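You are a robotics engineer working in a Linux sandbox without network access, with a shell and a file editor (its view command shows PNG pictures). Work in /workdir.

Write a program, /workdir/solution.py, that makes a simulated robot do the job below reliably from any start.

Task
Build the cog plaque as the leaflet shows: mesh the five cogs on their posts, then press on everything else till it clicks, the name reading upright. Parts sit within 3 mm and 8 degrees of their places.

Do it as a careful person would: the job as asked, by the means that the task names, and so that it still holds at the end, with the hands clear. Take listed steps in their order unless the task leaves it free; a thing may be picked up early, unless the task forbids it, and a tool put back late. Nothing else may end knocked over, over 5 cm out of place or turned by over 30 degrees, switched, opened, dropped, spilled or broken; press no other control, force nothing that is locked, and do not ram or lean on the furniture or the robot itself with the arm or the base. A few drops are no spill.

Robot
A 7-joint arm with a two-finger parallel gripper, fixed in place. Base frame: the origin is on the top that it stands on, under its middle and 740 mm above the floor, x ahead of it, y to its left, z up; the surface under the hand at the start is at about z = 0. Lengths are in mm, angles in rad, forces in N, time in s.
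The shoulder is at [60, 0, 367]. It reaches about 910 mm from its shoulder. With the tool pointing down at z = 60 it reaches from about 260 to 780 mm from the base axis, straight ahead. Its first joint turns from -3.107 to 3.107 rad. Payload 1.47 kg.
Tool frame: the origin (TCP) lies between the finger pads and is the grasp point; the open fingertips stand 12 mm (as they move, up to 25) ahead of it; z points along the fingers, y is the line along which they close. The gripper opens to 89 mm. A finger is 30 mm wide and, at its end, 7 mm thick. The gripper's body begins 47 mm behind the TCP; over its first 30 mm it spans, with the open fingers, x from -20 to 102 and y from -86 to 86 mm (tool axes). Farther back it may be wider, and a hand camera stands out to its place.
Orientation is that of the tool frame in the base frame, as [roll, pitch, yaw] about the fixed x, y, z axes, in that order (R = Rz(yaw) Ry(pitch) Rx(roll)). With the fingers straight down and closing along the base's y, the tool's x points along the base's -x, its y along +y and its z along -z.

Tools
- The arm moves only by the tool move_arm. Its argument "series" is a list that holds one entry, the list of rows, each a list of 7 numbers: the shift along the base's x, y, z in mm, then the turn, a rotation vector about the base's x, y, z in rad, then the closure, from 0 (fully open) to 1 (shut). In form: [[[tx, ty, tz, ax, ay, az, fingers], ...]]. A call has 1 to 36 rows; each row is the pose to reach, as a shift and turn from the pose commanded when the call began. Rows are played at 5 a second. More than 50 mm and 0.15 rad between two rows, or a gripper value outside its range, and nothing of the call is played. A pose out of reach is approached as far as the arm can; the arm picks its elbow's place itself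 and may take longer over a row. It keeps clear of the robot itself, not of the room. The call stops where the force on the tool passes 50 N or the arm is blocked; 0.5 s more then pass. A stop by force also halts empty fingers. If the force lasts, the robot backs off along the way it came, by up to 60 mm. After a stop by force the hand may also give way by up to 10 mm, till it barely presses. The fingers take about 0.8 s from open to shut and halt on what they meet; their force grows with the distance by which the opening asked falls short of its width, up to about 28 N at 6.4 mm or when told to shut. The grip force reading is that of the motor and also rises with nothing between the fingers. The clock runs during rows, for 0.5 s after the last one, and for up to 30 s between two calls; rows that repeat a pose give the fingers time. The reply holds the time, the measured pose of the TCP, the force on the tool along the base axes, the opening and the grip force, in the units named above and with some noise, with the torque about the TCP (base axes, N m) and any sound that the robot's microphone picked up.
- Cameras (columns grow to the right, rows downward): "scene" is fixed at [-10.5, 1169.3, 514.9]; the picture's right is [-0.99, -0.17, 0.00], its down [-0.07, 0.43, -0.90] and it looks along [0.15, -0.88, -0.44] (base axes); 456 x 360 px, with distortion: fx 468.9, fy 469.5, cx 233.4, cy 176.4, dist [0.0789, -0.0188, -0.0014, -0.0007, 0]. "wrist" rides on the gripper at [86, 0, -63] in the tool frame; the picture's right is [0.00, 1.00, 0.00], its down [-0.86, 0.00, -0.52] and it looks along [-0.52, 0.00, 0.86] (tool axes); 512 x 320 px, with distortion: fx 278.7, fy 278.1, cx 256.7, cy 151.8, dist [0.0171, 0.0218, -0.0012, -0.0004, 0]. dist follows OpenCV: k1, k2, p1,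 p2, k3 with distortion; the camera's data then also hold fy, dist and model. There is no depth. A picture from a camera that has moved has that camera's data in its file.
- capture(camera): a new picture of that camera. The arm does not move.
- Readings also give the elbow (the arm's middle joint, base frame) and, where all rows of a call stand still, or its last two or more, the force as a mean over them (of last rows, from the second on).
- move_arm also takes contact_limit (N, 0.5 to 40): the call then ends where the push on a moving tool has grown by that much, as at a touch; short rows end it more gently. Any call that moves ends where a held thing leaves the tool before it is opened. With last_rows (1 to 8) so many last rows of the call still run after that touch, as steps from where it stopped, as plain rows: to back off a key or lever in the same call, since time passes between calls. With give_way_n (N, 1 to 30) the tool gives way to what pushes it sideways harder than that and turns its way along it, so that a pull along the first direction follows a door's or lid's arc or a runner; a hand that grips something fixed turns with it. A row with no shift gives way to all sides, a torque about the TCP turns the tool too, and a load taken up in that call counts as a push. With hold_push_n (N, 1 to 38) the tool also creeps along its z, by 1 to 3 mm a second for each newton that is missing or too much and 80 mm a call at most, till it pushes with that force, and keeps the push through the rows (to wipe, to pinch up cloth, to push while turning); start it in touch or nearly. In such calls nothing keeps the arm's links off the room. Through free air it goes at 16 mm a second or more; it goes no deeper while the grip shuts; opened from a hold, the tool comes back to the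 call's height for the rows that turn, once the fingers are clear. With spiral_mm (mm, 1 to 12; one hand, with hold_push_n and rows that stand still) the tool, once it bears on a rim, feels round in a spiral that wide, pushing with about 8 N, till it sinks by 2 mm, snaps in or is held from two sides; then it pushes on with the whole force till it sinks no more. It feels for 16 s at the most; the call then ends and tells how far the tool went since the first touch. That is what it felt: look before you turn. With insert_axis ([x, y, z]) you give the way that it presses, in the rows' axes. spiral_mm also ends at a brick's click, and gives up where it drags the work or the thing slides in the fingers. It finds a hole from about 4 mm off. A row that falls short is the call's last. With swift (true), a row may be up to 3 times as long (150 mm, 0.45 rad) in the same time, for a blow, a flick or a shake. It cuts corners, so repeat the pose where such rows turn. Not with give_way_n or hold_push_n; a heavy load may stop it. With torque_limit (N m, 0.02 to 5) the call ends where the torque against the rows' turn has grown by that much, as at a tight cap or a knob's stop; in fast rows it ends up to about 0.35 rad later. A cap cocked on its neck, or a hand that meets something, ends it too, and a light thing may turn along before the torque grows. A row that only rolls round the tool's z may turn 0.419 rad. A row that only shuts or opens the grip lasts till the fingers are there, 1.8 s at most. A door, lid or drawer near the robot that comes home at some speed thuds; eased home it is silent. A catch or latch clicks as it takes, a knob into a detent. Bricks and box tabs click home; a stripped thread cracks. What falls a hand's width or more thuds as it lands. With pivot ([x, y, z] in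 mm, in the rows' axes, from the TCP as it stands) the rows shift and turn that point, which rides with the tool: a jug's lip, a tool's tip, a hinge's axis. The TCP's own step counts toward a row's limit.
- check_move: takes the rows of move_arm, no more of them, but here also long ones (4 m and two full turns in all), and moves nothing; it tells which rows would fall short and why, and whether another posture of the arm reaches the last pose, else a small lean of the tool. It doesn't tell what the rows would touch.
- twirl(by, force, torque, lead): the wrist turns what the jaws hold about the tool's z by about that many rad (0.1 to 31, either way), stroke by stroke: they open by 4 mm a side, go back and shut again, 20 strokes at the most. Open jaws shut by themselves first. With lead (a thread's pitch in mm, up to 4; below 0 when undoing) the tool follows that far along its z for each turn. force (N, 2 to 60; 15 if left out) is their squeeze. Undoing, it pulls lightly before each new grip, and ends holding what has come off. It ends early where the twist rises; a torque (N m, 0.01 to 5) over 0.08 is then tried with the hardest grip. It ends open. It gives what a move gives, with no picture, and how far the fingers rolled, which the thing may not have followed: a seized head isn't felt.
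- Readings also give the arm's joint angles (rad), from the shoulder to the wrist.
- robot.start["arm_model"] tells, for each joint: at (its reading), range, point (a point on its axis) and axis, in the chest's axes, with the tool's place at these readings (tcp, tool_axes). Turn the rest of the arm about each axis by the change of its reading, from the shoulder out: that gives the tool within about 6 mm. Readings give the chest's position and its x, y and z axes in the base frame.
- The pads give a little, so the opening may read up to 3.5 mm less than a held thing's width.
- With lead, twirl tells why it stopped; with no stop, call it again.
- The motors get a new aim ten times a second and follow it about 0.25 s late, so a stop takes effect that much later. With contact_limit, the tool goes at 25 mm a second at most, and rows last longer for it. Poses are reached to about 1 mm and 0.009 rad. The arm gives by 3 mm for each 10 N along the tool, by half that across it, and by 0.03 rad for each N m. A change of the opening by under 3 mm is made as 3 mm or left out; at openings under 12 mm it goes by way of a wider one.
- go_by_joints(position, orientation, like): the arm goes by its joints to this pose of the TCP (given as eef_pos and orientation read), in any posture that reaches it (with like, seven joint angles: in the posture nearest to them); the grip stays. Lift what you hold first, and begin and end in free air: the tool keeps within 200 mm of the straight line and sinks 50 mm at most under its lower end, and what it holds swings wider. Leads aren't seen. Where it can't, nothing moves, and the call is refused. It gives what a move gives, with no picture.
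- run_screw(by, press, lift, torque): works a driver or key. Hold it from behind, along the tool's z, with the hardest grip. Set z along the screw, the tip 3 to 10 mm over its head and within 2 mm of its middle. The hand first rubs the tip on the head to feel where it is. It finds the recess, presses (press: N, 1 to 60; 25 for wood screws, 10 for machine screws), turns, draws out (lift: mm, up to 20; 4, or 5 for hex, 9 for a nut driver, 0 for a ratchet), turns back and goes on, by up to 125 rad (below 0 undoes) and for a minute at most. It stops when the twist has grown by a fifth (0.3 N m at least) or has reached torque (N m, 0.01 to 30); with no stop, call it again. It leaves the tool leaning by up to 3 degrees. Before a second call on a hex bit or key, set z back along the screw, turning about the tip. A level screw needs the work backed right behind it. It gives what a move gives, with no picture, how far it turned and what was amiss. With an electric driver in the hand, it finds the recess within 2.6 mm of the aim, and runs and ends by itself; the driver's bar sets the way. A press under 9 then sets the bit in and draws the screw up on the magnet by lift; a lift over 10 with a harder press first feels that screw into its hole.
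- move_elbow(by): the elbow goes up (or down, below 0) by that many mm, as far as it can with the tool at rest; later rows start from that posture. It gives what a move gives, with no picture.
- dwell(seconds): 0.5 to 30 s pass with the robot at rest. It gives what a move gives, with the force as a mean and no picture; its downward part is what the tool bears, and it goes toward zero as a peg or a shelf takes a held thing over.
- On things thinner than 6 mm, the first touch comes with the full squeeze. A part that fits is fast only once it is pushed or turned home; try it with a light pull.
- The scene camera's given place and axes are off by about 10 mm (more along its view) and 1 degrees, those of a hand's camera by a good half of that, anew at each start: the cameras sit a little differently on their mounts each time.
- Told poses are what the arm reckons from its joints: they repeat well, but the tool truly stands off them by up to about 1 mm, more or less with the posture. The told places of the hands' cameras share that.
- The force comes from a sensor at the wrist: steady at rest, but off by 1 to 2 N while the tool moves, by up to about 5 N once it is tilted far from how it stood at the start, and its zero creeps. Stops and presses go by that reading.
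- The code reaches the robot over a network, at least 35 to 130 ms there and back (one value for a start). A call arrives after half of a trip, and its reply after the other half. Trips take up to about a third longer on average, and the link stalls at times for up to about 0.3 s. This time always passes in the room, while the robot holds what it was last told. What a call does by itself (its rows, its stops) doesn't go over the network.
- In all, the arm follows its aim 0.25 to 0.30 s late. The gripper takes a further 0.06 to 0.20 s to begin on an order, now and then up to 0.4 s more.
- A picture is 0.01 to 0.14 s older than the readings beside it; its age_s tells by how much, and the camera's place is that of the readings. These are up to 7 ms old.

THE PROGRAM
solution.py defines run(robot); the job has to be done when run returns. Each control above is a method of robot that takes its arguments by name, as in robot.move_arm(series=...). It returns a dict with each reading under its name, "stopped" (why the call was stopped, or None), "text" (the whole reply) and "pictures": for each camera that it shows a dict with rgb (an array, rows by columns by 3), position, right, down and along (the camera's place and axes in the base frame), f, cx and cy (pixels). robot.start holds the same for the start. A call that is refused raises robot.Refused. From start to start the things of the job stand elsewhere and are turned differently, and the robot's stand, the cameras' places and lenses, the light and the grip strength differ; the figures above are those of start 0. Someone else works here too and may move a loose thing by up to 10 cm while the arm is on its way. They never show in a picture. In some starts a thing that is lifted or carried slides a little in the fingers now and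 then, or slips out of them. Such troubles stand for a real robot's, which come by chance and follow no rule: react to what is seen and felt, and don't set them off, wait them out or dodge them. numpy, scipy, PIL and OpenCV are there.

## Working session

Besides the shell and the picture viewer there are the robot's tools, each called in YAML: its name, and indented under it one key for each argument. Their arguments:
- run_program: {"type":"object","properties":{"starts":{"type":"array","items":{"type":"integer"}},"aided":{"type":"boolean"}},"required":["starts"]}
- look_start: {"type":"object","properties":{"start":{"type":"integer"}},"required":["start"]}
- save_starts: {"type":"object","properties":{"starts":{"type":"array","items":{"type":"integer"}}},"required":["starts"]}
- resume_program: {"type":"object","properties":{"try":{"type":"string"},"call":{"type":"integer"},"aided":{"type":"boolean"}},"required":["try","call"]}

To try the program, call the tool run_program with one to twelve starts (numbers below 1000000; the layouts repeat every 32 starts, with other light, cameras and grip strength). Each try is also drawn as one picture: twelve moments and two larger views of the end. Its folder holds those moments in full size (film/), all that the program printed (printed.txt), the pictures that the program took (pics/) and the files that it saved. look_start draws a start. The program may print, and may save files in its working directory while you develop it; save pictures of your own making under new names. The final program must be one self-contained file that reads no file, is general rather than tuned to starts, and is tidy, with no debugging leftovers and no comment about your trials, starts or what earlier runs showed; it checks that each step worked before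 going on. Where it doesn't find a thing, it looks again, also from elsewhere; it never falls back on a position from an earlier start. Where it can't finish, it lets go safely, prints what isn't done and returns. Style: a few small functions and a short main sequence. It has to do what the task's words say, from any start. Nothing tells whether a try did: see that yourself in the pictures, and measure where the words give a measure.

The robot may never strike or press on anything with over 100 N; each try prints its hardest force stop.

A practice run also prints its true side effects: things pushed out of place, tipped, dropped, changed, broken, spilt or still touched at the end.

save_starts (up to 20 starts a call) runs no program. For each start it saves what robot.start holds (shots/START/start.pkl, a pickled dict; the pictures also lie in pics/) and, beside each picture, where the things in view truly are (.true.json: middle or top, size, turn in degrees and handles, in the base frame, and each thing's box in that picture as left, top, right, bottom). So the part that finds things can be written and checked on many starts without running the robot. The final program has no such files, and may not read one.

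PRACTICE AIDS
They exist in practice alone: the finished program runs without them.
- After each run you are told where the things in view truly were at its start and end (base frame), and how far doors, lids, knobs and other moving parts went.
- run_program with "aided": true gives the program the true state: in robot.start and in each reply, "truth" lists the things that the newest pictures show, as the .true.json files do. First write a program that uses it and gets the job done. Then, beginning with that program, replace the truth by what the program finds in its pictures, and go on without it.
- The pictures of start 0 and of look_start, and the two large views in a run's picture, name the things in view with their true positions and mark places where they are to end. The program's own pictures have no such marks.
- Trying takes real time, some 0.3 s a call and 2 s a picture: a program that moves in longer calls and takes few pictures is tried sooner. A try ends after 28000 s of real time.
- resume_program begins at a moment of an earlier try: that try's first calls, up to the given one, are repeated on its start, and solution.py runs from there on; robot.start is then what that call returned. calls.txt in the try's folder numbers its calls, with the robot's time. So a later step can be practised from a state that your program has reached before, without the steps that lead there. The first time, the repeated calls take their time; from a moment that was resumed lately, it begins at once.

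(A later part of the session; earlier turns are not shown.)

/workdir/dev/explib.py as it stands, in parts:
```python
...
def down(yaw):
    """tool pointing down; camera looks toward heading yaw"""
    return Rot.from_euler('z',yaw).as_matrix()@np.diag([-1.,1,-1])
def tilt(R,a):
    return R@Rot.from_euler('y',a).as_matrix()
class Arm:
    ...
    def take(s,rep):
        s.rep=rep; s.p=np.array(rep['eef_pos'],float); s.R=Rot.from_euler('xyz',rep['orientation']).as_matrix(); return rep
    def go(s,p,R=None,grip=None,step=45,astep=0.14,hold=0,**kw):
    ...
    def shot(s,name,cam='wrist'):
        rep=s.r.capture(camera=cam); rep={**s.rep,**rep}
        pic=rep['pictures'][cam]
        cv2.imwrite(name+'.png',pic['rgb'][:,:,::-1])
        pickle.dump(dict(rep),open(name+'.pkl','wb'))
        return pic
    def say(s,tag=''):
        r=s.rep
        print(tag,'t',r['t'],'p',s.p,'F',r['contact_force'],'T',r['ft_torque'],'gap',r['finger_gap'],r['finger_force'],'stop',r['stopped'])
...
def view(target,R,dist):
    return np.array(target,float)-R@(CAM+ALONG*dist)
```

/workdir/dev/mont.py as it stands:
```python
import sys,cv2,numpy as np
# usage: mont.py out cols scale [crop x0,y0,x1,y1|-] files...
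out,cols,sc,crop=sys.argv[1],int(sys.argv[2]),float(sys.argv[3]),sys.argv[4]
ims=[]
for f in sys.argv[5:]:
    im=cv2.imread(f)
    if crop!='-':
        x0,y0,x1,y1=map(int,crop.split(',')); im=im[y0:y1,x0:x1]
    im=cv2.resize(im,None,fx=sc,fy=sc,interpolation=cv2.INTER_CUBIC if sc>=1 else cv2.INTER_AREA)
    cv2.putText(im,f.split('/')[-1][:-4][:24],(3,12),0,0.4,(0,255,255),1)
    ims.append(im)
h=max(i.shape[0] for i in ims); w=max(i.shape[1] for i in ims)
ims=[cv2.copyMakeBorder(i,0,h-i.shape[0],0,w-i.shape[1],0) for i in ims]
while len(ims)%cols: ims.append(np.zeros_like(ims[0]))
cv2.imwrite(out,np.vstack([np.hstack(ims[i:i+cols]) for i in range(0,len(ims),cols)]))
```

View /workdir/pics/a.png

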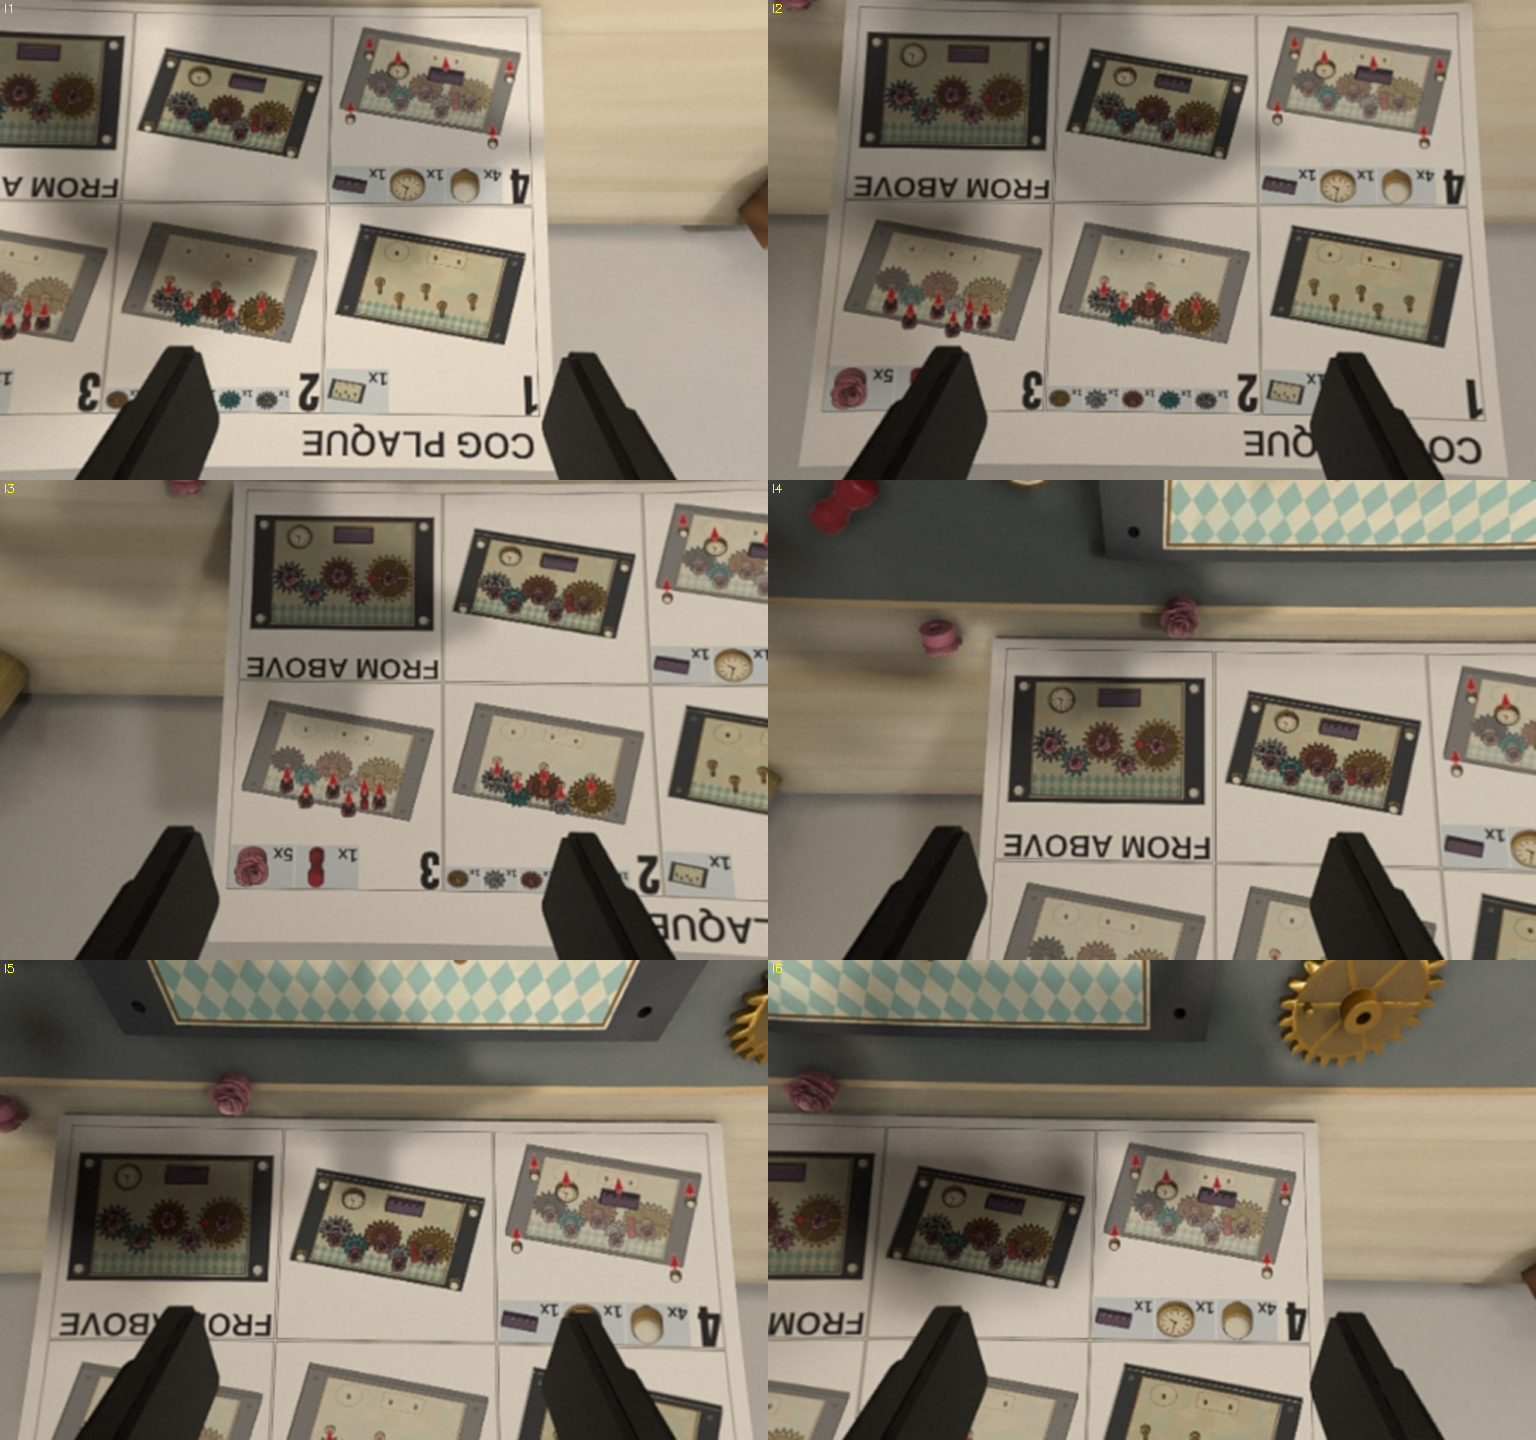

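```bash
cd /workdir/runs/005_start0; python3 ../../dev/mont.py ../../pics/a.png 2 1.6 - p1.png p2.png;  python3 ../../dev/mont.py ../../pics/b.png 4 2.5 176,72,336,232 brass.png teal.png dial.png knob.png pin.png cap.png cap2.png; python3 - <<'E'
import cv2,pickle
im=cv2.imread('l4.png')[120:225,150:305][::-1,::-1]
cv2.imwrite('../../pics/c.png',cv2.resize(im,None,fx=5,fy=5,interpolation=cv2.INTER_CUBIC))
for n in ['p1','dial']:
  for t in pickle.load(open(n+'.pkl','rb'))['truth']:
    if 'cog' not in t['name'] and 'cap' not in t['name']: print(t)
E
```

```text
{'name': 'pearl pin', 'centre': [236.0, -136.0, 7.0], 'size': [15.0, 15.0, 24.0], 'yaw': 9.0, 'tilt': 91, 'foot_top_z': [-1.0, 16.0]}
{'name': 'pearl pin', 'centre': [288.0, 27.0, 13.0], 'size': [15.0, 15.0, 24.0], 'yaw': -113.0, 'tilt': 91, 'foot_top_z': [6.0, 21.0]}
{'name': 'pearl pin', 'centre': [446.0, -165.0, 8.0], 'size': [15.0, 15.0, 24.0], 'yaw': 96.0, 'tilt': 91, 'foot_top_z': [-1.0, 16.0]}
{'name': 'pearl pin', 'centre': [404.0, -123.0, 7.0], 'size': [15.0, 15.0, 24.0], 'yaw': -142.0, 'tilt': 91, 'foot_top_z': [-3.0, 18.0]}
{'name': 'crank knob', 'centre': [342.0, 28.0, 12.0], 'size': [13.0, 13.0, 36.0], 'yaw': -56.0, 'tilt': 89, 'foot_top_z': [6.0, 19.0]}
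{'name': 'clock dial', 'centre': [315.0, 114.0, 11.0], 'size': [34.0, 34.0, 10.0], 'yaw': 0.0, 'tilt': 0, 'foot_top_z': [6.0, 16.0]}
{'name': 'pearl pin', 'centre': [236.0, -136.0, 7.0], 'size': [15.0, 15.0, 24.0], 'yaw': 9.0, 'tilt': 91, 'foot_top_z': [-1.0, 16.0]}
{'name': 'pearl pin', 'centre': [288.0, 27.0, 13.0], 'size': [15.0, 15.0, 24.0], 'yaw': -113.0, 'tilt': 91, 'foot_top_z': [6.0, 21.0]}
{'name': 'pearl pin', 'centre': [446.0, -165.0, 8.0], 'size': [15.0, 15.0, 24.0], 'yaw': 96.0, 'tilt': 91, 'foot_top_z': [-1.0, 16.0]}
{'name': 'pearl pin', 'centre': [404.0, -123.0, 7.0], 'size': [15.0, 15.0, 24.0], 'yaw': -142.0, 'tilt': 91, 'foot_top_z': [-3.0, 18.0]}
{'name': 'crank knob', 'centre': [342.0, 28.0, 12.0], 'size': [13.0, 13.0, 36.0], 'yaw': -56.0, 'tilt': 89, 'foot_top_z': [6.0, 19.0]}
{'name': 'clock dial', 'centre': [315.0, 114.0, 11.0], 'size': [34.0, 34.0, 10.0], 'yaw': 0.0, 'tilt': 0, 'foot_top_z': [6.0, 16.0]}
```

View /workdir/pics/a.png

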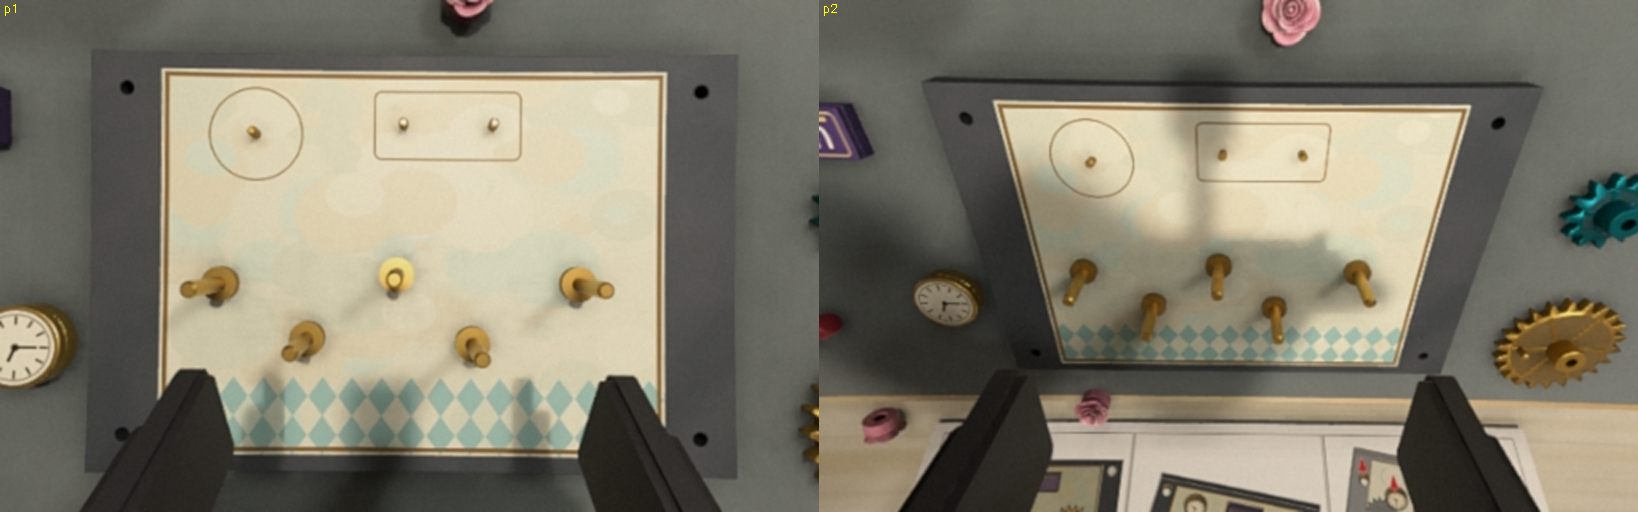

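View /workdir/pics/b.png

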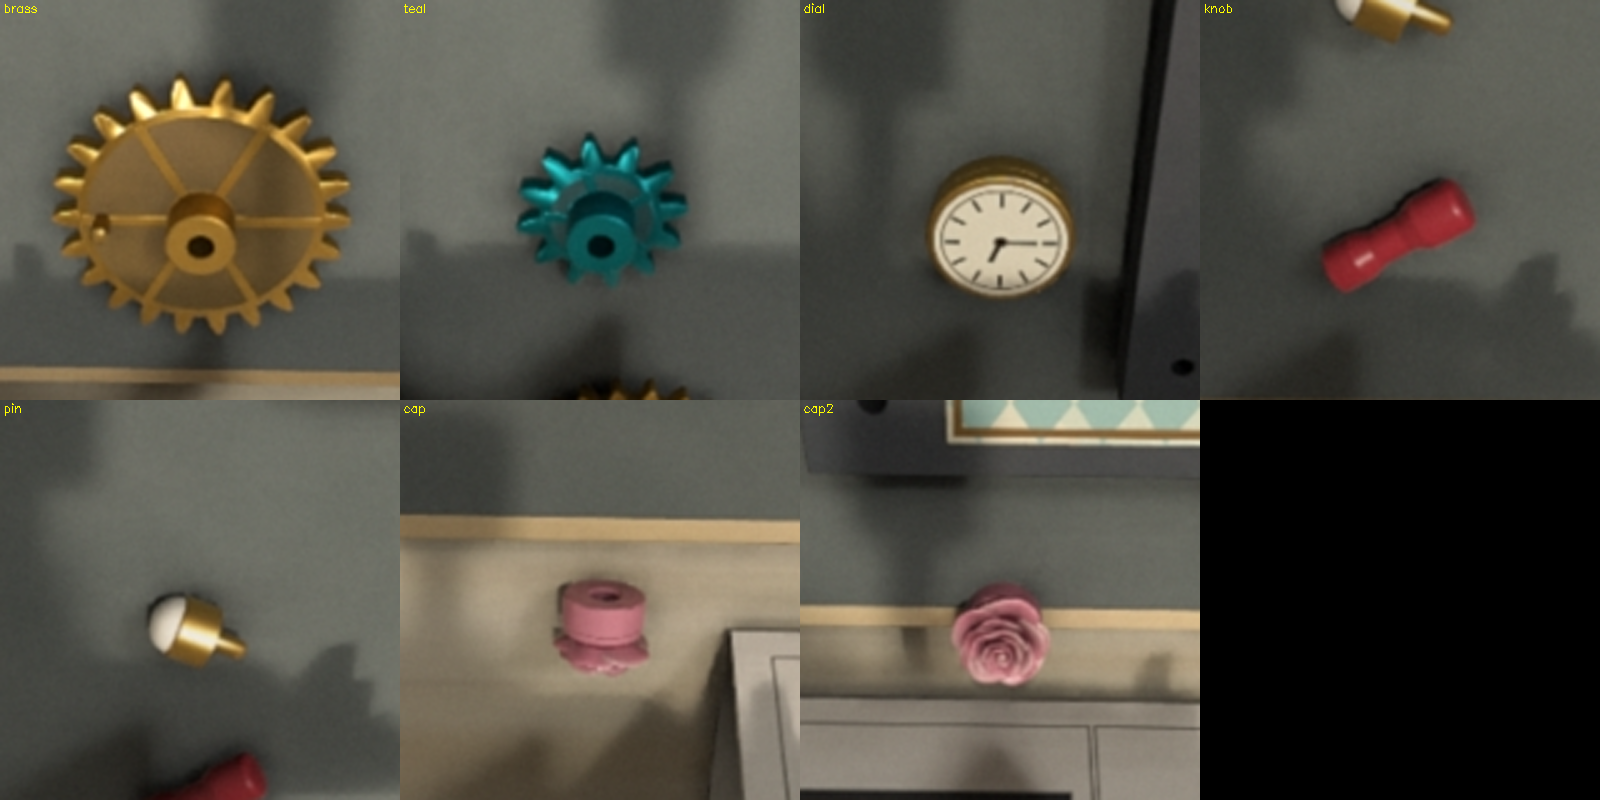

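View /workdir/pics/c.png

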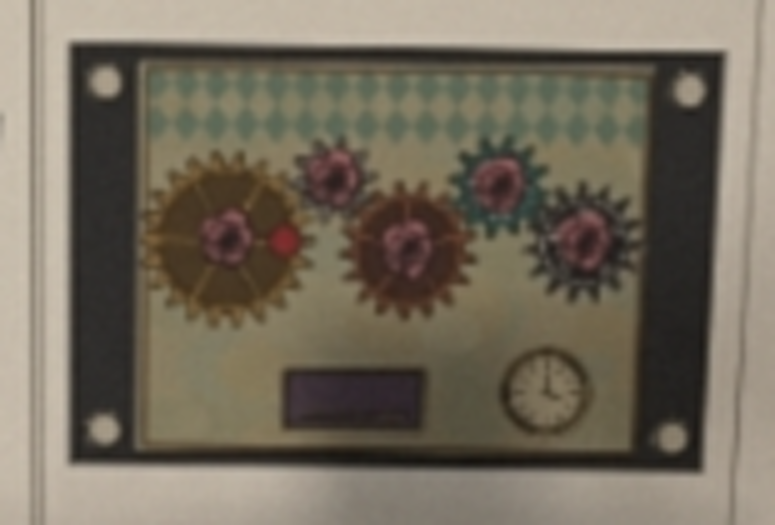

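```bash
cd /workdir; cat > dev/e2.py <<'E'
def run(robot):
    a=Arm(robot)
    sc=robot.start['pictures']['scene']
    R=down(np.pi/2)
    a.go([400,-100,300],down(np.pi/2)); 
    c=sc['position']+sc['along']*420
    h=np.arctan2(sc['along'][1],sc['along'][0])%(2*np.pi)
    print(c,h)
    p=c+[0,0,-90]
    a.go(p,down(h),grip=0); a.say(); a.shot('s0','scene')
    a.go(p,grip=0.83); a.shot('s1','scene')
    a.go(p,down(h-np.pi/2)); a.say(); a.shot('s2','scene')
    a.go(p+[0,0,-80]); a.shot('s3','scene')
    a.go([400,20,150],down(np.pi/2)); a.go([400,20,150],down(0.3));  a.go([400,20,150],down(0.05));print(a.rep['text'])
    def probe(tag,R,z0):
        a.go([380,20,90],R)
        a.go([380,20,z0],R)
        a.go([380,20,-15],R,contact_limit=2,step=5)
        r=robot.dwell(seconds=0.5); a.take(r); a.say(tag); print('   ',r['joint angles'],r['orientation'])
        a.go([380,20,90],R)
    for g in (0,0.4,0.6,0.73,0.83,1):
        a.go([380,20,90],down(0.05),grip=g)
        probe(f'grip {g}',down(0.05),32)
    a.go([380,20,90],down(0.05),grip=0.83)
    for t in (-35,-30,-25,-20,-10,10,20,30,45,60,70,75,80,85):
        probe(f'tilt {t}',tilt(down(0.05),np.radians(t)),45)
        if t in(-30,75): a.shot(f't{t}','scene')
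E
cat dev/explib.py dev/e2.py > solution.py
```

```text
(no output)
```

run_program:
  starts: [2]

```text
start 2: the program ran to its end; ended at 147 s after 121 calls; force stops 0; side effects: none; picture: runs/006_start2/film.png
truly, at the start (base frame, mm): brass cog middle [637.0, -354.0, 15.0], turned 88.0 degrees; steel cog middle [819.0, -286.0, 12.0], turned 68.0 degrees; copper cog middle [792.0, -388.0, 15.0], turned -79.0 degrees; teal cog middle [615.0, -257.0, 15.0], turned -111.0 degrees; iron cog middle [757.0, -158.0, 15.0], turned 49.0 degrees; pink rose cap middle [561.0, -77.0, 9.0], turned -132.0 degrees; pink rose cap middle [343.0, -395.0, 15.0], turned -24.0 degrees; pink rose cap middle [500.0, -157.0, 15.0], turned 163.0 degrees; pink rose cap middle [122.0, -388.0, 15.0], turned -159.0 degrees; pink rose cap middle [458.0, -156.0, 15.0], turned -11.0 degrees; pearl pin middle [141.0, -339.0, 13.0], turned 35.0 degrees; pearl pin middle [104.0, -465.0, 8.0], turned 45.0 degrees; pearl pin middle [51.0, -284.0, 13.0], turned -152.0 degrees; pearl pin middle [158.0, -293.0, 13.0], turned -69.0 degrees; crank knob middle [57.0, -220.0, 12.0], turned -98.0 degrees; clock dial middle [204.0, -281.0, 11.0], turned 72.0 degrees
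truly, at the end (base frame, mm): brass cog middle [637.0, -354.0, 15.0], turned 88.0 degrees; steel cog middle [819.0, -286.0, 12.0], turned 68.0 degrees; copper cog middle [792.0, -388.0, 15.0], turned -79.0 degrees; teal cog middle [615.0, -257.0, 15.0], turned -111.0 degrees; iron cog middle [757.0, -158.0, 15.0], turned 49.0 degrees; pink rose cap middle [343.0, -395.0, 15.0], turned -24.0 degrees; pink rose cap middle [500.0, -157.0, 15.0], turned 163.0 degrees; pink rose cap middle [122.0, -388.0, 15.0], turned -159.0 degrees; pearl pin middle [104.0, -465.0, 8.0], turned 45.0 degrees; pearl pin middle [51.0, -284.0, 13.0], turned -152.0 degrees; pearl pin middle [158.0, -293.0, 13.0], turned -69.0 degrees; crank knob middle [57.0, -220.0, 12.0], turned -98.0 degrees; clock dial middle [204.0, -281.0, 11.0], turned 72.0 degrees; name plate middle [378.0, -133.0, 9.0], turned -104.0 degrees; slate plaque middle [425.0, -279.0, 27.0], turned 180.0 degrees; cog project board middle [425.0, -279.0, 9.0], turned 180.0 degrees
 20.2  29.4] F [0.3, 0.3, 0.0] T [-0.01, 0.0, -0.01] gap 14.8 0.1 stop None
    [-2.0, -0.623, 2.381, 2.756, 2.958, 0.654, 0.733] [3.135, 0.611, -3.1]
tilt -30 t 74.5 p [380.1  19.9  29.4] F [0.2, 0.4, 0.4] T [-0.02, 0.05, -0.01] gap 14.8 0.4 stop None
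    [-2.032, -0.6, 2.389, 2.702, 2.836, 0.525, 0.803] [-3.138, 0.522, -3.091]
tilt -25 t 80.6 p [379.7  20.2  29.2] F [-0.2, 0.1, -0.1] T [-0.01, -0.03, -0.01] gap 14.8 0.0 stop None
    [-2.089, -0.578, 2.429, 2.656, 2.697, 0.424, 0.906] [3.138, 0.44, -3.098]
tilt -20 t 86.3 p [380.2  20.2  28.9] F [0.4, 0.3, 0.3] T [-0.01, 0.05, 0.0] gap 14.8 0.1 stop None
    [-2.161, -0.562, 2.498, 2.608, 2.513, 0.323, 1.049] [3.142, 0.349, -3.089]
tilt -10 t 92.7 p [379.5  19.3  27.6] F [0.6, 0.3, 0.5] T [-0.02, 0.09, -0.01] gap 14.8 0.0 stop None
    [-2.381, -0.517, 2.717, 2.564, 2.002, 0.162, 1.503] [3.138, 0.175, -3.092]
tilt 10 t 98.9 p [379.9  20.5  27.4] F [-0.2, 0.4, 0.7] T [-0.02, -0.05, 0.01] gap 14.8 0.1 stop None
    [-2.21, -0.597, 2.442, 2.519, 0.942, 0.522, 2.471] [3.138, -0.175, -3.091]
tilt 20 t 105.0 p [379.6  20.3  28.8] F [0.1, 0.2, 0.6] T [-0.03, 0.0, 0.01] gap 14.8 0.1 stop None
    [-2.203, -0.695, 2.374, 2.388, 0.784, 0.773, 2.58] [3.14, -0.349, -3.084]
tilt 30 t 111.1 p [380.2  20.1  29.2] F [0.4, 0.3, 0.4] T [-0.04, 0.02, 0.02] gap 14.8 0.1 stop None
    [-2.25, -0.805, 2.365, 2.231, 0.693, 1.005, 2.642] [-3.136, -0.519, -3.095]
tilt 45 t 117.0 p [380.3  19.5  28.4] F [-0.1, 0.5, 0.5] T [-0.05, -0.03, 0.04] gap 14.8 0.1 stop None
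    [-2.372, -0.984, 2.405, 1.957, 0.593, 1.344, 2.693] [3.14, -0.785, -3.094]
tilt 60 t 123.1 p [380.   19.6  25.3] F [-0.1, 0.8, 0.5] T [-0.05, 0.0, 0.09] gap 14.8 0.0 stop None
    [-2.464, -1.215, 2.414, 1.646, 0.56, 1.686, 2.698] [3.14, -1.056, -3.091]
tilt 70 t 129.1 p [379.8  19.7  23.6] F [-0.4, 1.1, -0.1] T [-0.06, 0.02, 0.16] gap 14.8 0.0 stop None
    [-2.512, -1.377, 2.396, 1.433, 0.559, 1.902, 2.69] [-3.141, -1.222, -3.089]
tilt 75 t 134.8 p [379.7  20.2  32.3] F [-0.5, 0.5, 0.8] T [-0.01, -0.08, 0.07] gap 14.8 0.0 stop None
    [-2.538, -1.443, 2.382, 1.326, 0.548, 2.026, 2.684] [-3.142, -1.314, -3.089]
tilt 80 t 140.6 p [379.2  20.2  40.2] F [-0.3, 0.8, -0.2] T [-0.02, 0.04, 0.11] gap 14.8 0.1 stop None
    [-2.55, -1.522, 2.339, 1.227, 0.564, 2.15, 2.66] [-3.136, -1.4, -3.098]
tilt 85 t 145.7 p [379.9  20.1  47. ] F [0.1, 1.8, 2.8] T [0.01, -0.2, 0.17] gap 14.8 0.1 stop None
    [-2.581, -1.576, 2.334, 1.131, 0.548, 2.246, 2.653] [3.134, -1.475, -3.08]
```

```bash
cd /workdir/runs/006_start2; head -36 printed.txt; head -12 calls.txt | cut -c1-200; python3 ../../dev/mont.py ../../pics/a.png 3 1.3 - s0.png s1.png s2.png s3.png t-30.png t75.png
```

```text
[800.32 121.73 341.72] 4.029831248571133
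 t 7.6 p [762.7 101.1 256.3] F [0.2, 0.2, -0.1] T [-0.03, 0.05, 0.0] gap 88.7 0.0 stop None
 t 10.5 p [763.5 103.4 255. ] F [0.2, -0.1, 0.1] T [0.02, 0.04, 0.0] gap 15.1 0.1 stop None
t: 19.4
eef_pos: [399.7, 19.8, 150.0]
orientation: [-3.14, 0.0, -3.091]
contact_force: [0.2, 0.3, 0.0]
ft_torque: [-0.05, 0.03, 0.0]
finger_gap: 15.1
finger_force: 0.0
joint angles: [-0.641, -0.08, 0.719, 2.712, 0.108, 0.492, 3.074]
elbow: [93.9, 18.1, 661.9]
joints allow a turn about the tool's z of: [0.0, -6.109]
chest position: [-0.0, -0.0, 367.0]
chest axes: [[1.0, 0.0, 0.0], [0.0, 1.0, 0.0], [0.0, 0.0, 1.0]]
grip 0 t 25.9 p [379.3  20.1  12.2] F [0.1, 0.1, 0.6] T [-0.02, 0.05, -0.01] gap 88.7 0.4 stop None
    [-2.339, -0.583, 2.658, 2.562, 1.377, 0.264, 2.11] [3.142, 0.0, -3.091]
grip 0.4 t 33.0 p [379.3  19.6  22.4] F [0.5, 0.0, 0.5] T [0.0, 0.08, 0.0] gap 53.3 0.1 stop None
    [-2.323, -0.539, 2.634, 2.588, 1.306, 0.262, 2.173] [-3.141, 0.0, -3.094]
grip 0.6 t 40.0 p [380.1  20.7  24.4] F [0.4, 0.0, 0.2] T [0.01, 0.04, 0.0] gap 36.0 0.1 stop None
    [-2.33, -0.527, 2.641, 2.594, 1.265, 0.258, 2.201] [-3.141, -0.004, -3.089]
grip 0.73 t 47.0 p [379.2  19.9  25. ] F [0.1, 0.1, 0.3] T [-0.01, 0.07, 0.0] gap 23.9 0.1 stop None
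    [-2.349, -0.518, 2.658, 2.601, 1.262, 0.243, 2.201] [-3.14, 0.0, -3.089]
grip 0.83 t 53.9 p [379.9  19.4  25.2] F [-0.3, 0.3, 0.7] T [-0.03, 0.03, 0.0] gap 14.8 0.0 stop None
    [-2.365, -0.515, 2.669, 2.599, 1.248, 0.237, 2.208] [-3.141, 0.0, -3.089]
grip 1 t 60.9 p [379.7  19.9  24.4] F [-0.1, 0.2, 0.7] T [-0.06, 0.06, -0.01] gap 0.0 18.6 stop None
    [-2.332, -0.529, 2.641, 2.594, 1.286, 0.255, 2.185] [-3.141, 0.001, -3.095]
tilt -35 t 68.8 p [379.7  20.2  29.4] F [0.3, 0.3, 0.0] T [-0.01, 0.0, -0.01] gap 14.8 0.1 stop None
    [-2.0, -0.623, 2.381, 2.756, 2.958, 0.654, 0.733] [3.135, 0.611, -3.1]
tilt -30 t 74.5 p [380.1  19.9  29.4] F [0.2, 0.4, 0.4] T [-0.02, 0.05, -0.01] gap 14.8 0.4 stop None
    [-2.032, -0.6, 2.389, 2.702, 2.836, 0.525, 0.803] [-3.138, 0.522, -3.091]
tilt -25 t 80.6 p [379.7  20.2  29.2] F [-0.2, 0.1, -0.1] T [-0.01, -0.03, -0.01] gap 14.8 0.0 stop None
    [-2.089, -0.578, 2.429, 2.656, 2.697, 0.424, 0.906] [3.138, 0.44, -3.098]
tilt -20 t 86.3 p [380.2  20.2  28.9] F [0.4, 0.3, 0.3] T [-0.01, 0.05, 0.0] gap 14.8 0.1 stop None
    [-2.161, -0.562, 2.498, 2.608, 2.513, 0.323, 1.049] [3.142, 0.349, -3.089]
tilt -10 t 92.7 p [379.5  19.3  27.6] F [0.6, 0.3, 0.5] T [-0.02, 0.09, -0.01] gap 14.8 0.0 stop None
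1 3.2 s move_arm
2 7.6 s move_arm
3 7.7 s capture
4 9.2 s move_arm
5 9.4 s capture
6 10.5 s move_arm
7 10.6 s capture
8 11.5 s move_arm
9 11.6 s capture
10 15.6 s move_arm
11 18.3 s move_arm
12 19.4 s move_arm
```

View /workdir/pics/a.png

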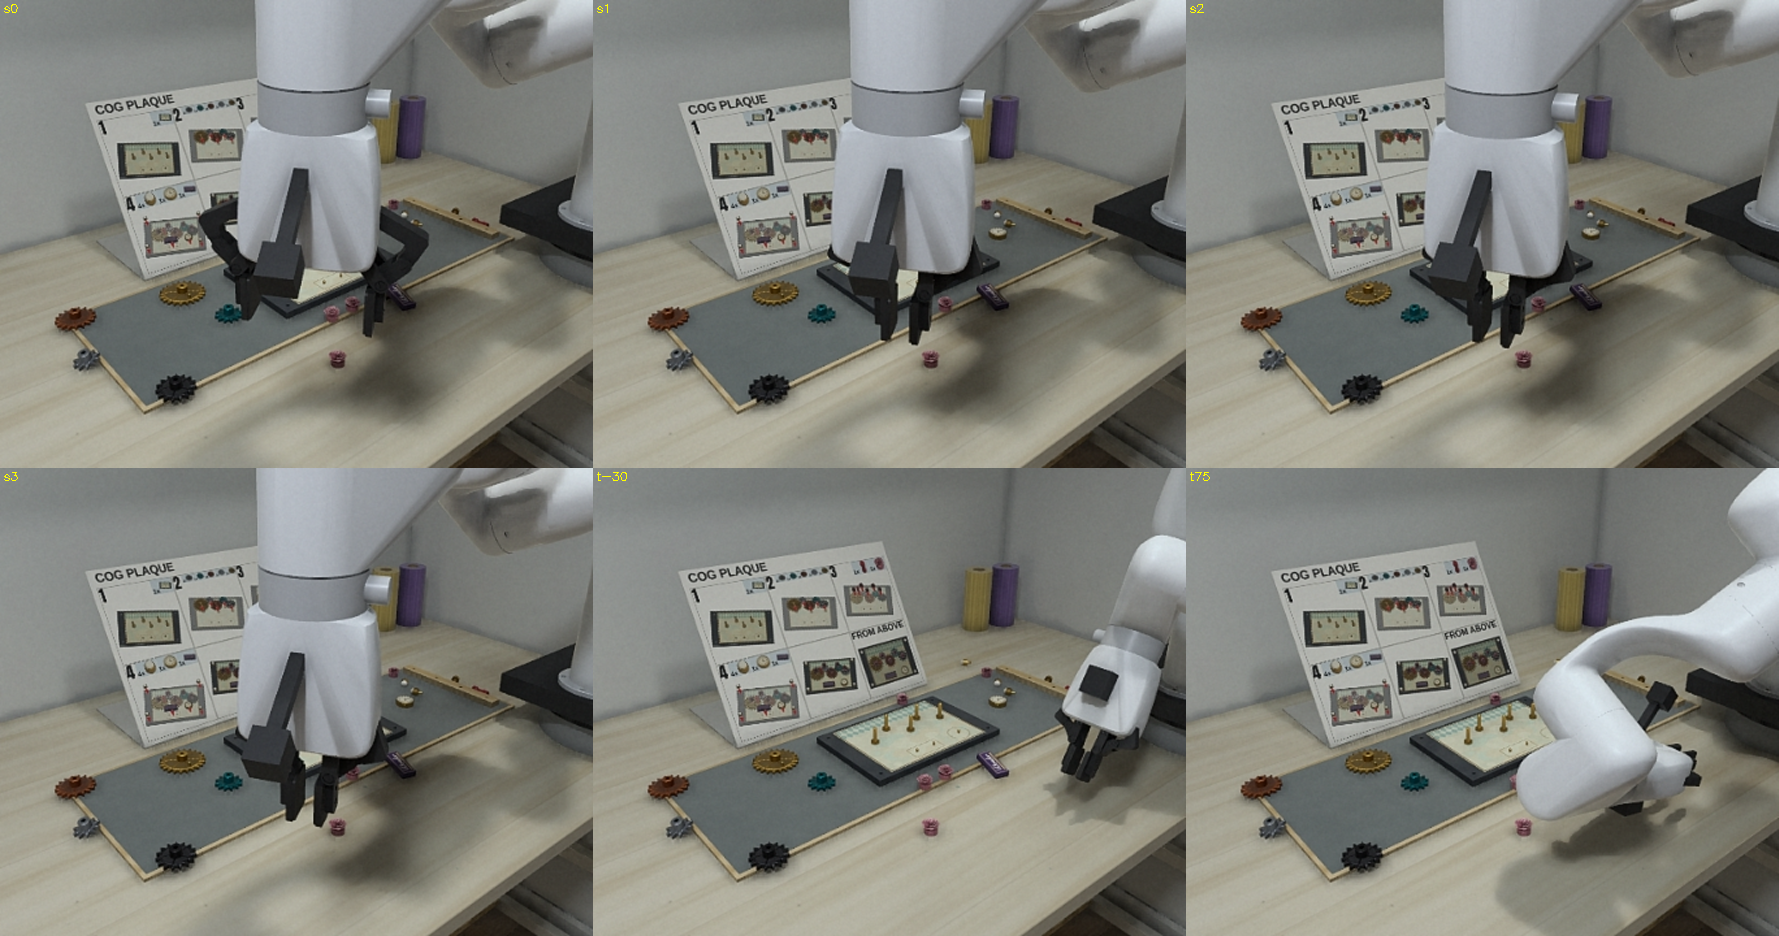

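```bash
cd /workdir; cat >> dev/explib.py <<'E'

class Kin:
    def __init__(s,start):
        m=start['arm_model']; s.q0=np.array(m['at']); s.lim=np.array(m['range'])
        o=np.array(start['chest position']); s.pt=np.array(m['point'])+o; s.ax=np.array(m['axis']); s.ax/=np.linalg.norm(s.ax,axis=1)[:,None]
        s.tcp=np.array(m['tcp'])+o; s.T=np.array(m['tool_axes']).T
    def fk(s,q):
        q=np.atleast_2d(q); n=len(q); R=np.tile(np.eye(3),(n,1,1)); t=np.zeros((n,3)); P=[];A=[]
        for j in range(7):
            p=R@s.pt[j]+t; P.append(p); A.append(R@s.ax[j])
            R=R@Rot.from_rotvec((q[:,j]-s.q0[j])[:,None]*s.ax[j]).as_matrix(); t=p-R@s.pt[j]
        return R@s.tcp+t,R@s.T,np.stack(P,1),np.stack(A,1)
    def ik(s,p,R):
        az=np.arctan2(p[1],p[0]-60)
        q=np.array([[az,0.3,0,1.9,a,1.0,b] for a in(0,1.5,-1.5) for b in(-2,0,2)],float)
        for it in range(60):
            tp,tR,P,A=s.fk(q)
            e=np.hstack([(p-tp)/300,Rot.from_matrix(R@tR.transpose(0,2,1)).as_rotvec()])
            J=np.concatenate([np.cross(A,tp[:,None]-P)/300,A],2).transpose(0,2,1); J[:,:,2]=0
            dq=(J.transpose(0,2,1)@np.linalg.solve(J@J.transpose(0,2,1)+1e-3*np.eye(6),e[...,None]))[...,0]
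            q=np.clip(q+dq/np.maximum(1,np.abs(dq).max(1)/0.4)[:,None],s.lim[:,0]+.05,s.lim[:,1]-.05)
        ok=np.linalg.norm(e,axis=1)<3e-3
        q=q[ok]
        return q[np.argmin(np.abs(q[:,4]))] if len(q) else None
def jump(a,k,p,R):
    q=k.ik(np.array(p,float),R)
    if q is None: print('no ik',p); return False
    try: a.take(a.r.go_by_joints(position=[float(x) for x in p],orientation=[float(x) for x in Rot.from_matrix(R).as_euler('xyz')],like=[float(x) for x in q]))
    except a.r.Refused as e: print('refused',e); return False
    print('jump',a.rep['t'],q,np.array(a.rep['joint angles']),a.p-p,k.fk(a.rep['joint angles'])[0][0]-a.p)
    return True
E
cat > dev/e3.py <<'E'
def run(robot):
    a=Arm(robot); k=Kin(robot.start)
    c=np.array([279,275,18.]); i=0
    for h,t,d in [(0,0,240),(0,25,220),(60,0,240),(90,20,230),(90,0,200),(135,0,240),(180,0,240),(180,30,220),(180,15,190),(225,0,240),(270,0,240),(270,25,220),(300,0,220),(330,10,200)]:
        R=tilt(down(np.radians(h)),np.radians(t))
        if jump(a,k,view(c,R,d),R):
            a.go(a.p,hold=1); a.shot(f'c{i}'); i+=1
    print(a.rep['text'])
    R=tilt(down(np.radians(200)),0.5)
    for n,t in dict(w0=[300,-50,0],w1=[250,100,0],w2=[300,550,0]).items():
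        if jump(a,k,view(t,R,330),R): a.shot(n)
    R=down(np.radians(160))
    for n,t in dict(v0=[219,75,10],v1=[260,-70,10],v2=[360,-70,10]).items():
        if jump(a,k,view(t,R,200),R): a.shot(n)
    R=down(np.radians(150))
    for n,t in dict(steel=[274,560,10],copper=[334,631,10],iron=[232,640,10]).items():
        if jump(a,k,view(t,R,180),R): a.shot(n)
E
cat dev/explib.py dev/e3.py > solution.py
```

```text
(no output)
```

run_program:
  starts: [0]

```text
start 0: the program ran to its end; ended at 68 s after 56 calls; force stops 0; side effects: none; picture: runs/007_start0/film.png
truly, at the start (base frame, mm): brass cog middle [349.0, 475.0, 15.0], turned -90.0 degrees; steel cog middle [274.0, 560.0, 15.0], turned -67.0 degrees; copper cog middle [334.0, 631.0, 15.0], turned 71.0 degrees; teal cog middle [257.0, 465.0, 15.0], turned -21.0 degrees; iron cog middle [232.0, 640.0, 15.0], turned 32.0 degrees; pink rose cap middle [165.0, 297.0, 15.0], turned -69.0 degrees; pink rose cap middle [404.0, 184.0, 15.0], turned 96.0 degrees; pink rose cap middle [120.0, 519.0, 9.0], turned -38.0 degrees; pink rose cap middle [430.0, 35.0, 10.0], turned -68.0 degrees; pink rose cap middle [85.0, 394.0, 9.0], turned 113.0 degrees; pearl pin middle [236.0, -136.0, 7.0], turned 9.0 degrees; pearl pin middle [288.0, 27.0, 13.0], turned -113.0 degrees; pearl pin middle [446.0, -165.0, 8.0], turned 96.0 degrees; pearl pin middle [404.0, -123.0, 7.0], turned -142.0 degrees; crank knob middle [342.0, 28.0, 12.0], turned -56.0 degrees; clock dial middle [315.0, 114.0, 11.0], turned 0.0 degrees
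truly, at the end (base frame, mm): brass cog middle [349.0, 475.0, 15.0], turned -90.0 degrees; steel cog middle [274.0, 560.0, 15.0], turned -67.0 degrees; copper cog middle [334.0, 631.0, 15.0], turned 71.0 degrees; teal cog middle [257.0, 465.0, 15.0], turned -21.0 degrees; iron cog middle [232.0, 640.0, 15.0], turned 32.0 degrees; pink rose cap middle [165.0, 297.0, 15.0], turned -69.0 degrees; pink rose cap middle [120.0, 519.0, 9.0], turned -38.0 degrees; pink rose cap middle [430.0, 35.0, 10.0], turned -68.0 degrees; pink rose cap middle [85.0, 394.0, 9.0], turned 113.0 degrees; pearl pin middle [236.0, -136.0, 7.0], turned 9.0 degrees; pearl pin middle [288.0, 27.0, 13.0], turned -113.0 degrees; pearl pin middle [446.0, -165.0, 8.0], turned 96.0 degrees; pearl pin middle [404.0, -123.0, 7.0], turned -142.0 degrees; crank knob middle [342.0, 28.0, 12.0], turned -56.0 degrees; clock dial middle [315.0, 114.0, 11.0], turned 0.0 degrees; name plate middle [219.0, 75.0, 11.0], turned -90.0 degrees
] [ 0.85  0.01 -0.03  2.58  0.    0.55  0.82] [0.72 0.3  0.62] [0.27 0.18 0.02]
jump 27.9 [ 1.14 -0.07  0.    2.8  -1.25  0.5   2.29] [ 0.96 -0.07  0.18  2.8  -1.24  0.49  2.28] [-0.17  0.6  -0.3 ] [ 0.25 -0.23  0.18]
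jump 30.6 [ 0.91  0.05  0.    2.76 -0.88  0.27  1.76] [ 0.85  0.05  0.07  2.75 -0.89  0.28  1.76] [ 0.29  0.4  -0.18] [ 0.06 -0.19 -0.02]
jump 34.5 [ 0.89  0.05  0.    2.54 -0.    0.56  0.1 ] [ 0.72  0.05  0.17  2.54 -0.01  0.56  0.11] [-0.3  -0.1  -0.08] [ 0.22 -0.19 -0.05]
jump 37.5 [ 0.96  0.03  0.    2.56 -0.    0.55 -0.61] [ 0.73  0.03  0.23  2.56 -0.01  0.55 -0.6 ] [ 0.2  -0.08  0.52] [0.74 0.58 0.55]
jump 41.2 [ 0.85 -0.11  0.    2.84  1.34  0.29 -2.  ] [ 0.72 -0.11  0.13  2.84  1.35  0.3  -2.01] [-0.4  -0.59 -0.19] [0.5  0.11 0.07]
jump 44.8 [ 0.97  0.03  0.    2.64 -0.    0.48 -1.12] [ 0.72  0.03  0.25  2.63 -0.01  0.48 -1.11] [-0.08 -0.    0.34] [0.46 0.26 0.55]
jump 48.0 [ 0.84  0.07  0.    2.63  0.36  0.5  -2.1 ] [ 0.81  0.07  0.03  2.63  0.35  0.5  -2.09] [ 0.65  0.28 -0.14] [-0.32  0.06  0.41]
t: 49.0
eef_pos: [280.9, 274.4, 127.4]
orientation: [-3.14, -0.169, 2.62]
contact_force: [0.3, -0.1, 0.3]
mean force: [0.35, -0.11, 0.35]
ft_torque: [0.01, 0.03, 0.0]
finger_gap: 88.7
finger_force: 0.0
joint angles: [0.812, 0.073, 0.03, 2.634, 0.351, 0.496, -2.091]
elbow: [110.0, 54.9, 654.9]
joints allow a turn about the tool's z of: [5.236, -0.873]
chest position: [0.1, -0.1, 367.1]
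chest axes: [[1.0, 0.0, 0.0], [0.0, 1.0, 0.0], [0.0, 0.0, 1.0]]
jump 53.7 [-1.07 -0.42  0.    2.9  -2.37 -0.74  1.12] [-1.06 -0.42 -0.01  2.9  -2.37 -0.74  1.12] [-0.35 -0.06 -0.16] [ 0.34 -0.23  0.41]
no ik [221.05  89.46 233.16]
jump 57.3 [ 1.29  0.32  0.    2.01 -0.73  0.63  1.5 ] [ 1.28  0.32  0.01  2.02 -0.73  0.62  1.51] [ 0.05 -0.16  0.24] [0.37 0.22 0.64]
no ik [235.43  69.02 118.15]
jump 60.3 [-0.34 -0.29  0.    3.09 -0.    0.33  0.01] [-0.33 -0.28 -0.01  3.09 -0.01  0.33  0.02] [ 0.07 -0.42 -0.45] [-0.04  0.02 -0.06]
jump 61.7 [-0.24  0.02  0.    2.77 -0.    0.35  0.11] [-0.28  0.02  0.04  2.77 -0.01  0.36  0.13] [ 0.67  0.38 -0.25] [-0.21  0.16 -0.19]
jump 64.7 [ 1.19  0.73  0.    1.67 -0.    0.74  1.72] [ 1.19  0.73  0.    1.67 -0.    0.74  1.72] [-0.08  0.07 -0.33] [ 1.   -0.15 -0.01]
jump 66.3 [ 1.15  1.05  0.    1.09 -0.    1.    1.67] [1.15 1.06 0.   1.08 0.   1.01 1.67] [ 0.22  0.07 -0.83] [ 0.17 -0.69 -0.57]
jump 67.8 [ 1.3   0.94  0.    1.3  -0.    0.91  1.82] [ 1.29  0.94  0.01  1.29 -0.    0.91  1.82] [-0.48  0.67  0.37] [0.29 0.37 0.54]
```

```bash
cd /workdir; ls runs; cat runs/*7_start0/printed.txt | cut -c1-170 | head -24
```

```text
002_start1
004_start0
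005_start0
006_start2
007_start0
jump 1.5 [ 0.99 -0.13  0.    2.75 -0.    0.53 -2.15] [ 0.89 -0.13  0.11  2.74  0.02  0.53 -2.17] [-0.32  0.3  -0.18] [-0.17  0.19 -0.01]
jump 4.2 [ 0.7   0.25  0.    2.31  0.34  0.96 -2.69] [ 0.71  0.25 -0.02  2.31  0.34  0.96 -2.69] [ 0.69 -0.6  -0.29] [-0.22  0.09 -0.36]
jump 12.7 [ 0.88 -0.18  0.    2.8  -0.    0.52  2.98] [ 0.8  -0.18  0.08  2.8   0.03  0.52  2.95] [ 0.19  0.17 -0.08] [0.42 0.01 0.2 ]
jump 15.3 [ 1.02  0.17  0.    2.36 -0.23  0.93  2.75] [ 1.    0.17  0.02  2.36 -0.23  0.93  2.76] [-0.3   0.65  0.06] [-0.02 -0.68 -0.  ]
jump 18.0 [ 0.87  0.02  0.    2.73 -0.    0.4   2.44] [ 0.87  0.02 -0.01  2.72 -0.01  0.4   2.44] [ 0.2  -0.62 -0.05] [ 0.52 -0.18 -0.01]
jump 21.1 [ 0.79 -0.07  0.    2.68 -0.    0.53  1.58] [ 0.83 -0.07 -0.04  2.68  0.    0.53  1.57] [0.   0.3  0.52] [ 0.18 -0.37 -0.24]
jump 24.1 [ 0.82  0.01  0.    2.58 -0.    0.55  0.82] [ 0.85  0.01 -0.03  2.58  0.    0.55  0.82] [0.72 0.3  0.62] [0.27 0.18 0.02]
jump 27.9 [ 1.14 -0.07  0.    2.8  -1.25  0.5   2.29] [ 0.96 -0.07  0.18  2.8  -1.24  0.49  2.28] [-0.17  0.6  -0.3 ] [ 0.25 -0.23  0.18]
jump 30.6 [ 0.91  0.05  0.    2.76 -0.88  0.27  1.76] [ 0.85  0.05  0.07  2.75 -0.89  0.28  1.76] [ 0.29  0.4  -0.18] [ 0.06 -0.19 -0.02]
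jump 34.5 [ 0.89  0.05  0.    2.54 -0.    0.56  0.1 ] [ 0.72  0.05  0.17  2.54 -0.01  0.56  0.11] [-0.3  -0.1  -0.08] [ 0.22 -0.19 -0.05]
jump 37.5 [ 0.96  0.03  0.    2.56 -0.    0.55 -0.61] [ 0.73  0.03  0.23  2.56 -0.01  0.55 -0.6 ] [ 0.2  -0.08  0.52] [0.74 0.58 0.55]
jump 41.2 [ 0.85 -0.11  0.    2.84  1.34  0.29 -2.  ] [ 0.72 -0.11  0.13  2.84  1.35  0.3  -2.01] [-0.4  -0.59 -0.19] [0.5  0.11 0.07]
jump 44.8 [ 0.97  0.03  0.    2.64 -0.    0.48 -1.12] [ 0.72  0.03  0.25  2.63 -0.01  0.48 -1.11] [-0.08 -0.    0.34] [0.46 0.26 0.55]
jump 48.0 [ 0.84  0.07  0.    2.63  0.36  0.5  -2.1 ] [ 0.81  0.07  0.03  2.63  0.35  0.5  -2.09] [ 0.65  0.28 -0.14] [-0.32  0.06  0.41]
t: 49.0
eef_pos: [280.9, 274.4, 127.4]
orientation: [-3.14, -0.169, 2.62]
contact_force: [0.3, -0.1, 0.3]
mean force: [0.35, -0.11, 0.35]
ft_torque: [0.01, 0.03, 0.0]
finger_gap: 88.7
finger_force: 0.0
joint angles: [0.812, 0.073, 0.03, 2.634, 0.351, 0.496, -2.091]
elbow: [110.0, 54.9, 654.9]
```

```bash
cd /workdir/runs/007_start0; python3 ../../dev/mont.py ../../pics/a.png 3 1.1 - c2.png c7.png w0.png w2.png v1.png v2.png steel.png copper.png iron.png
```

```text
(no output)
```

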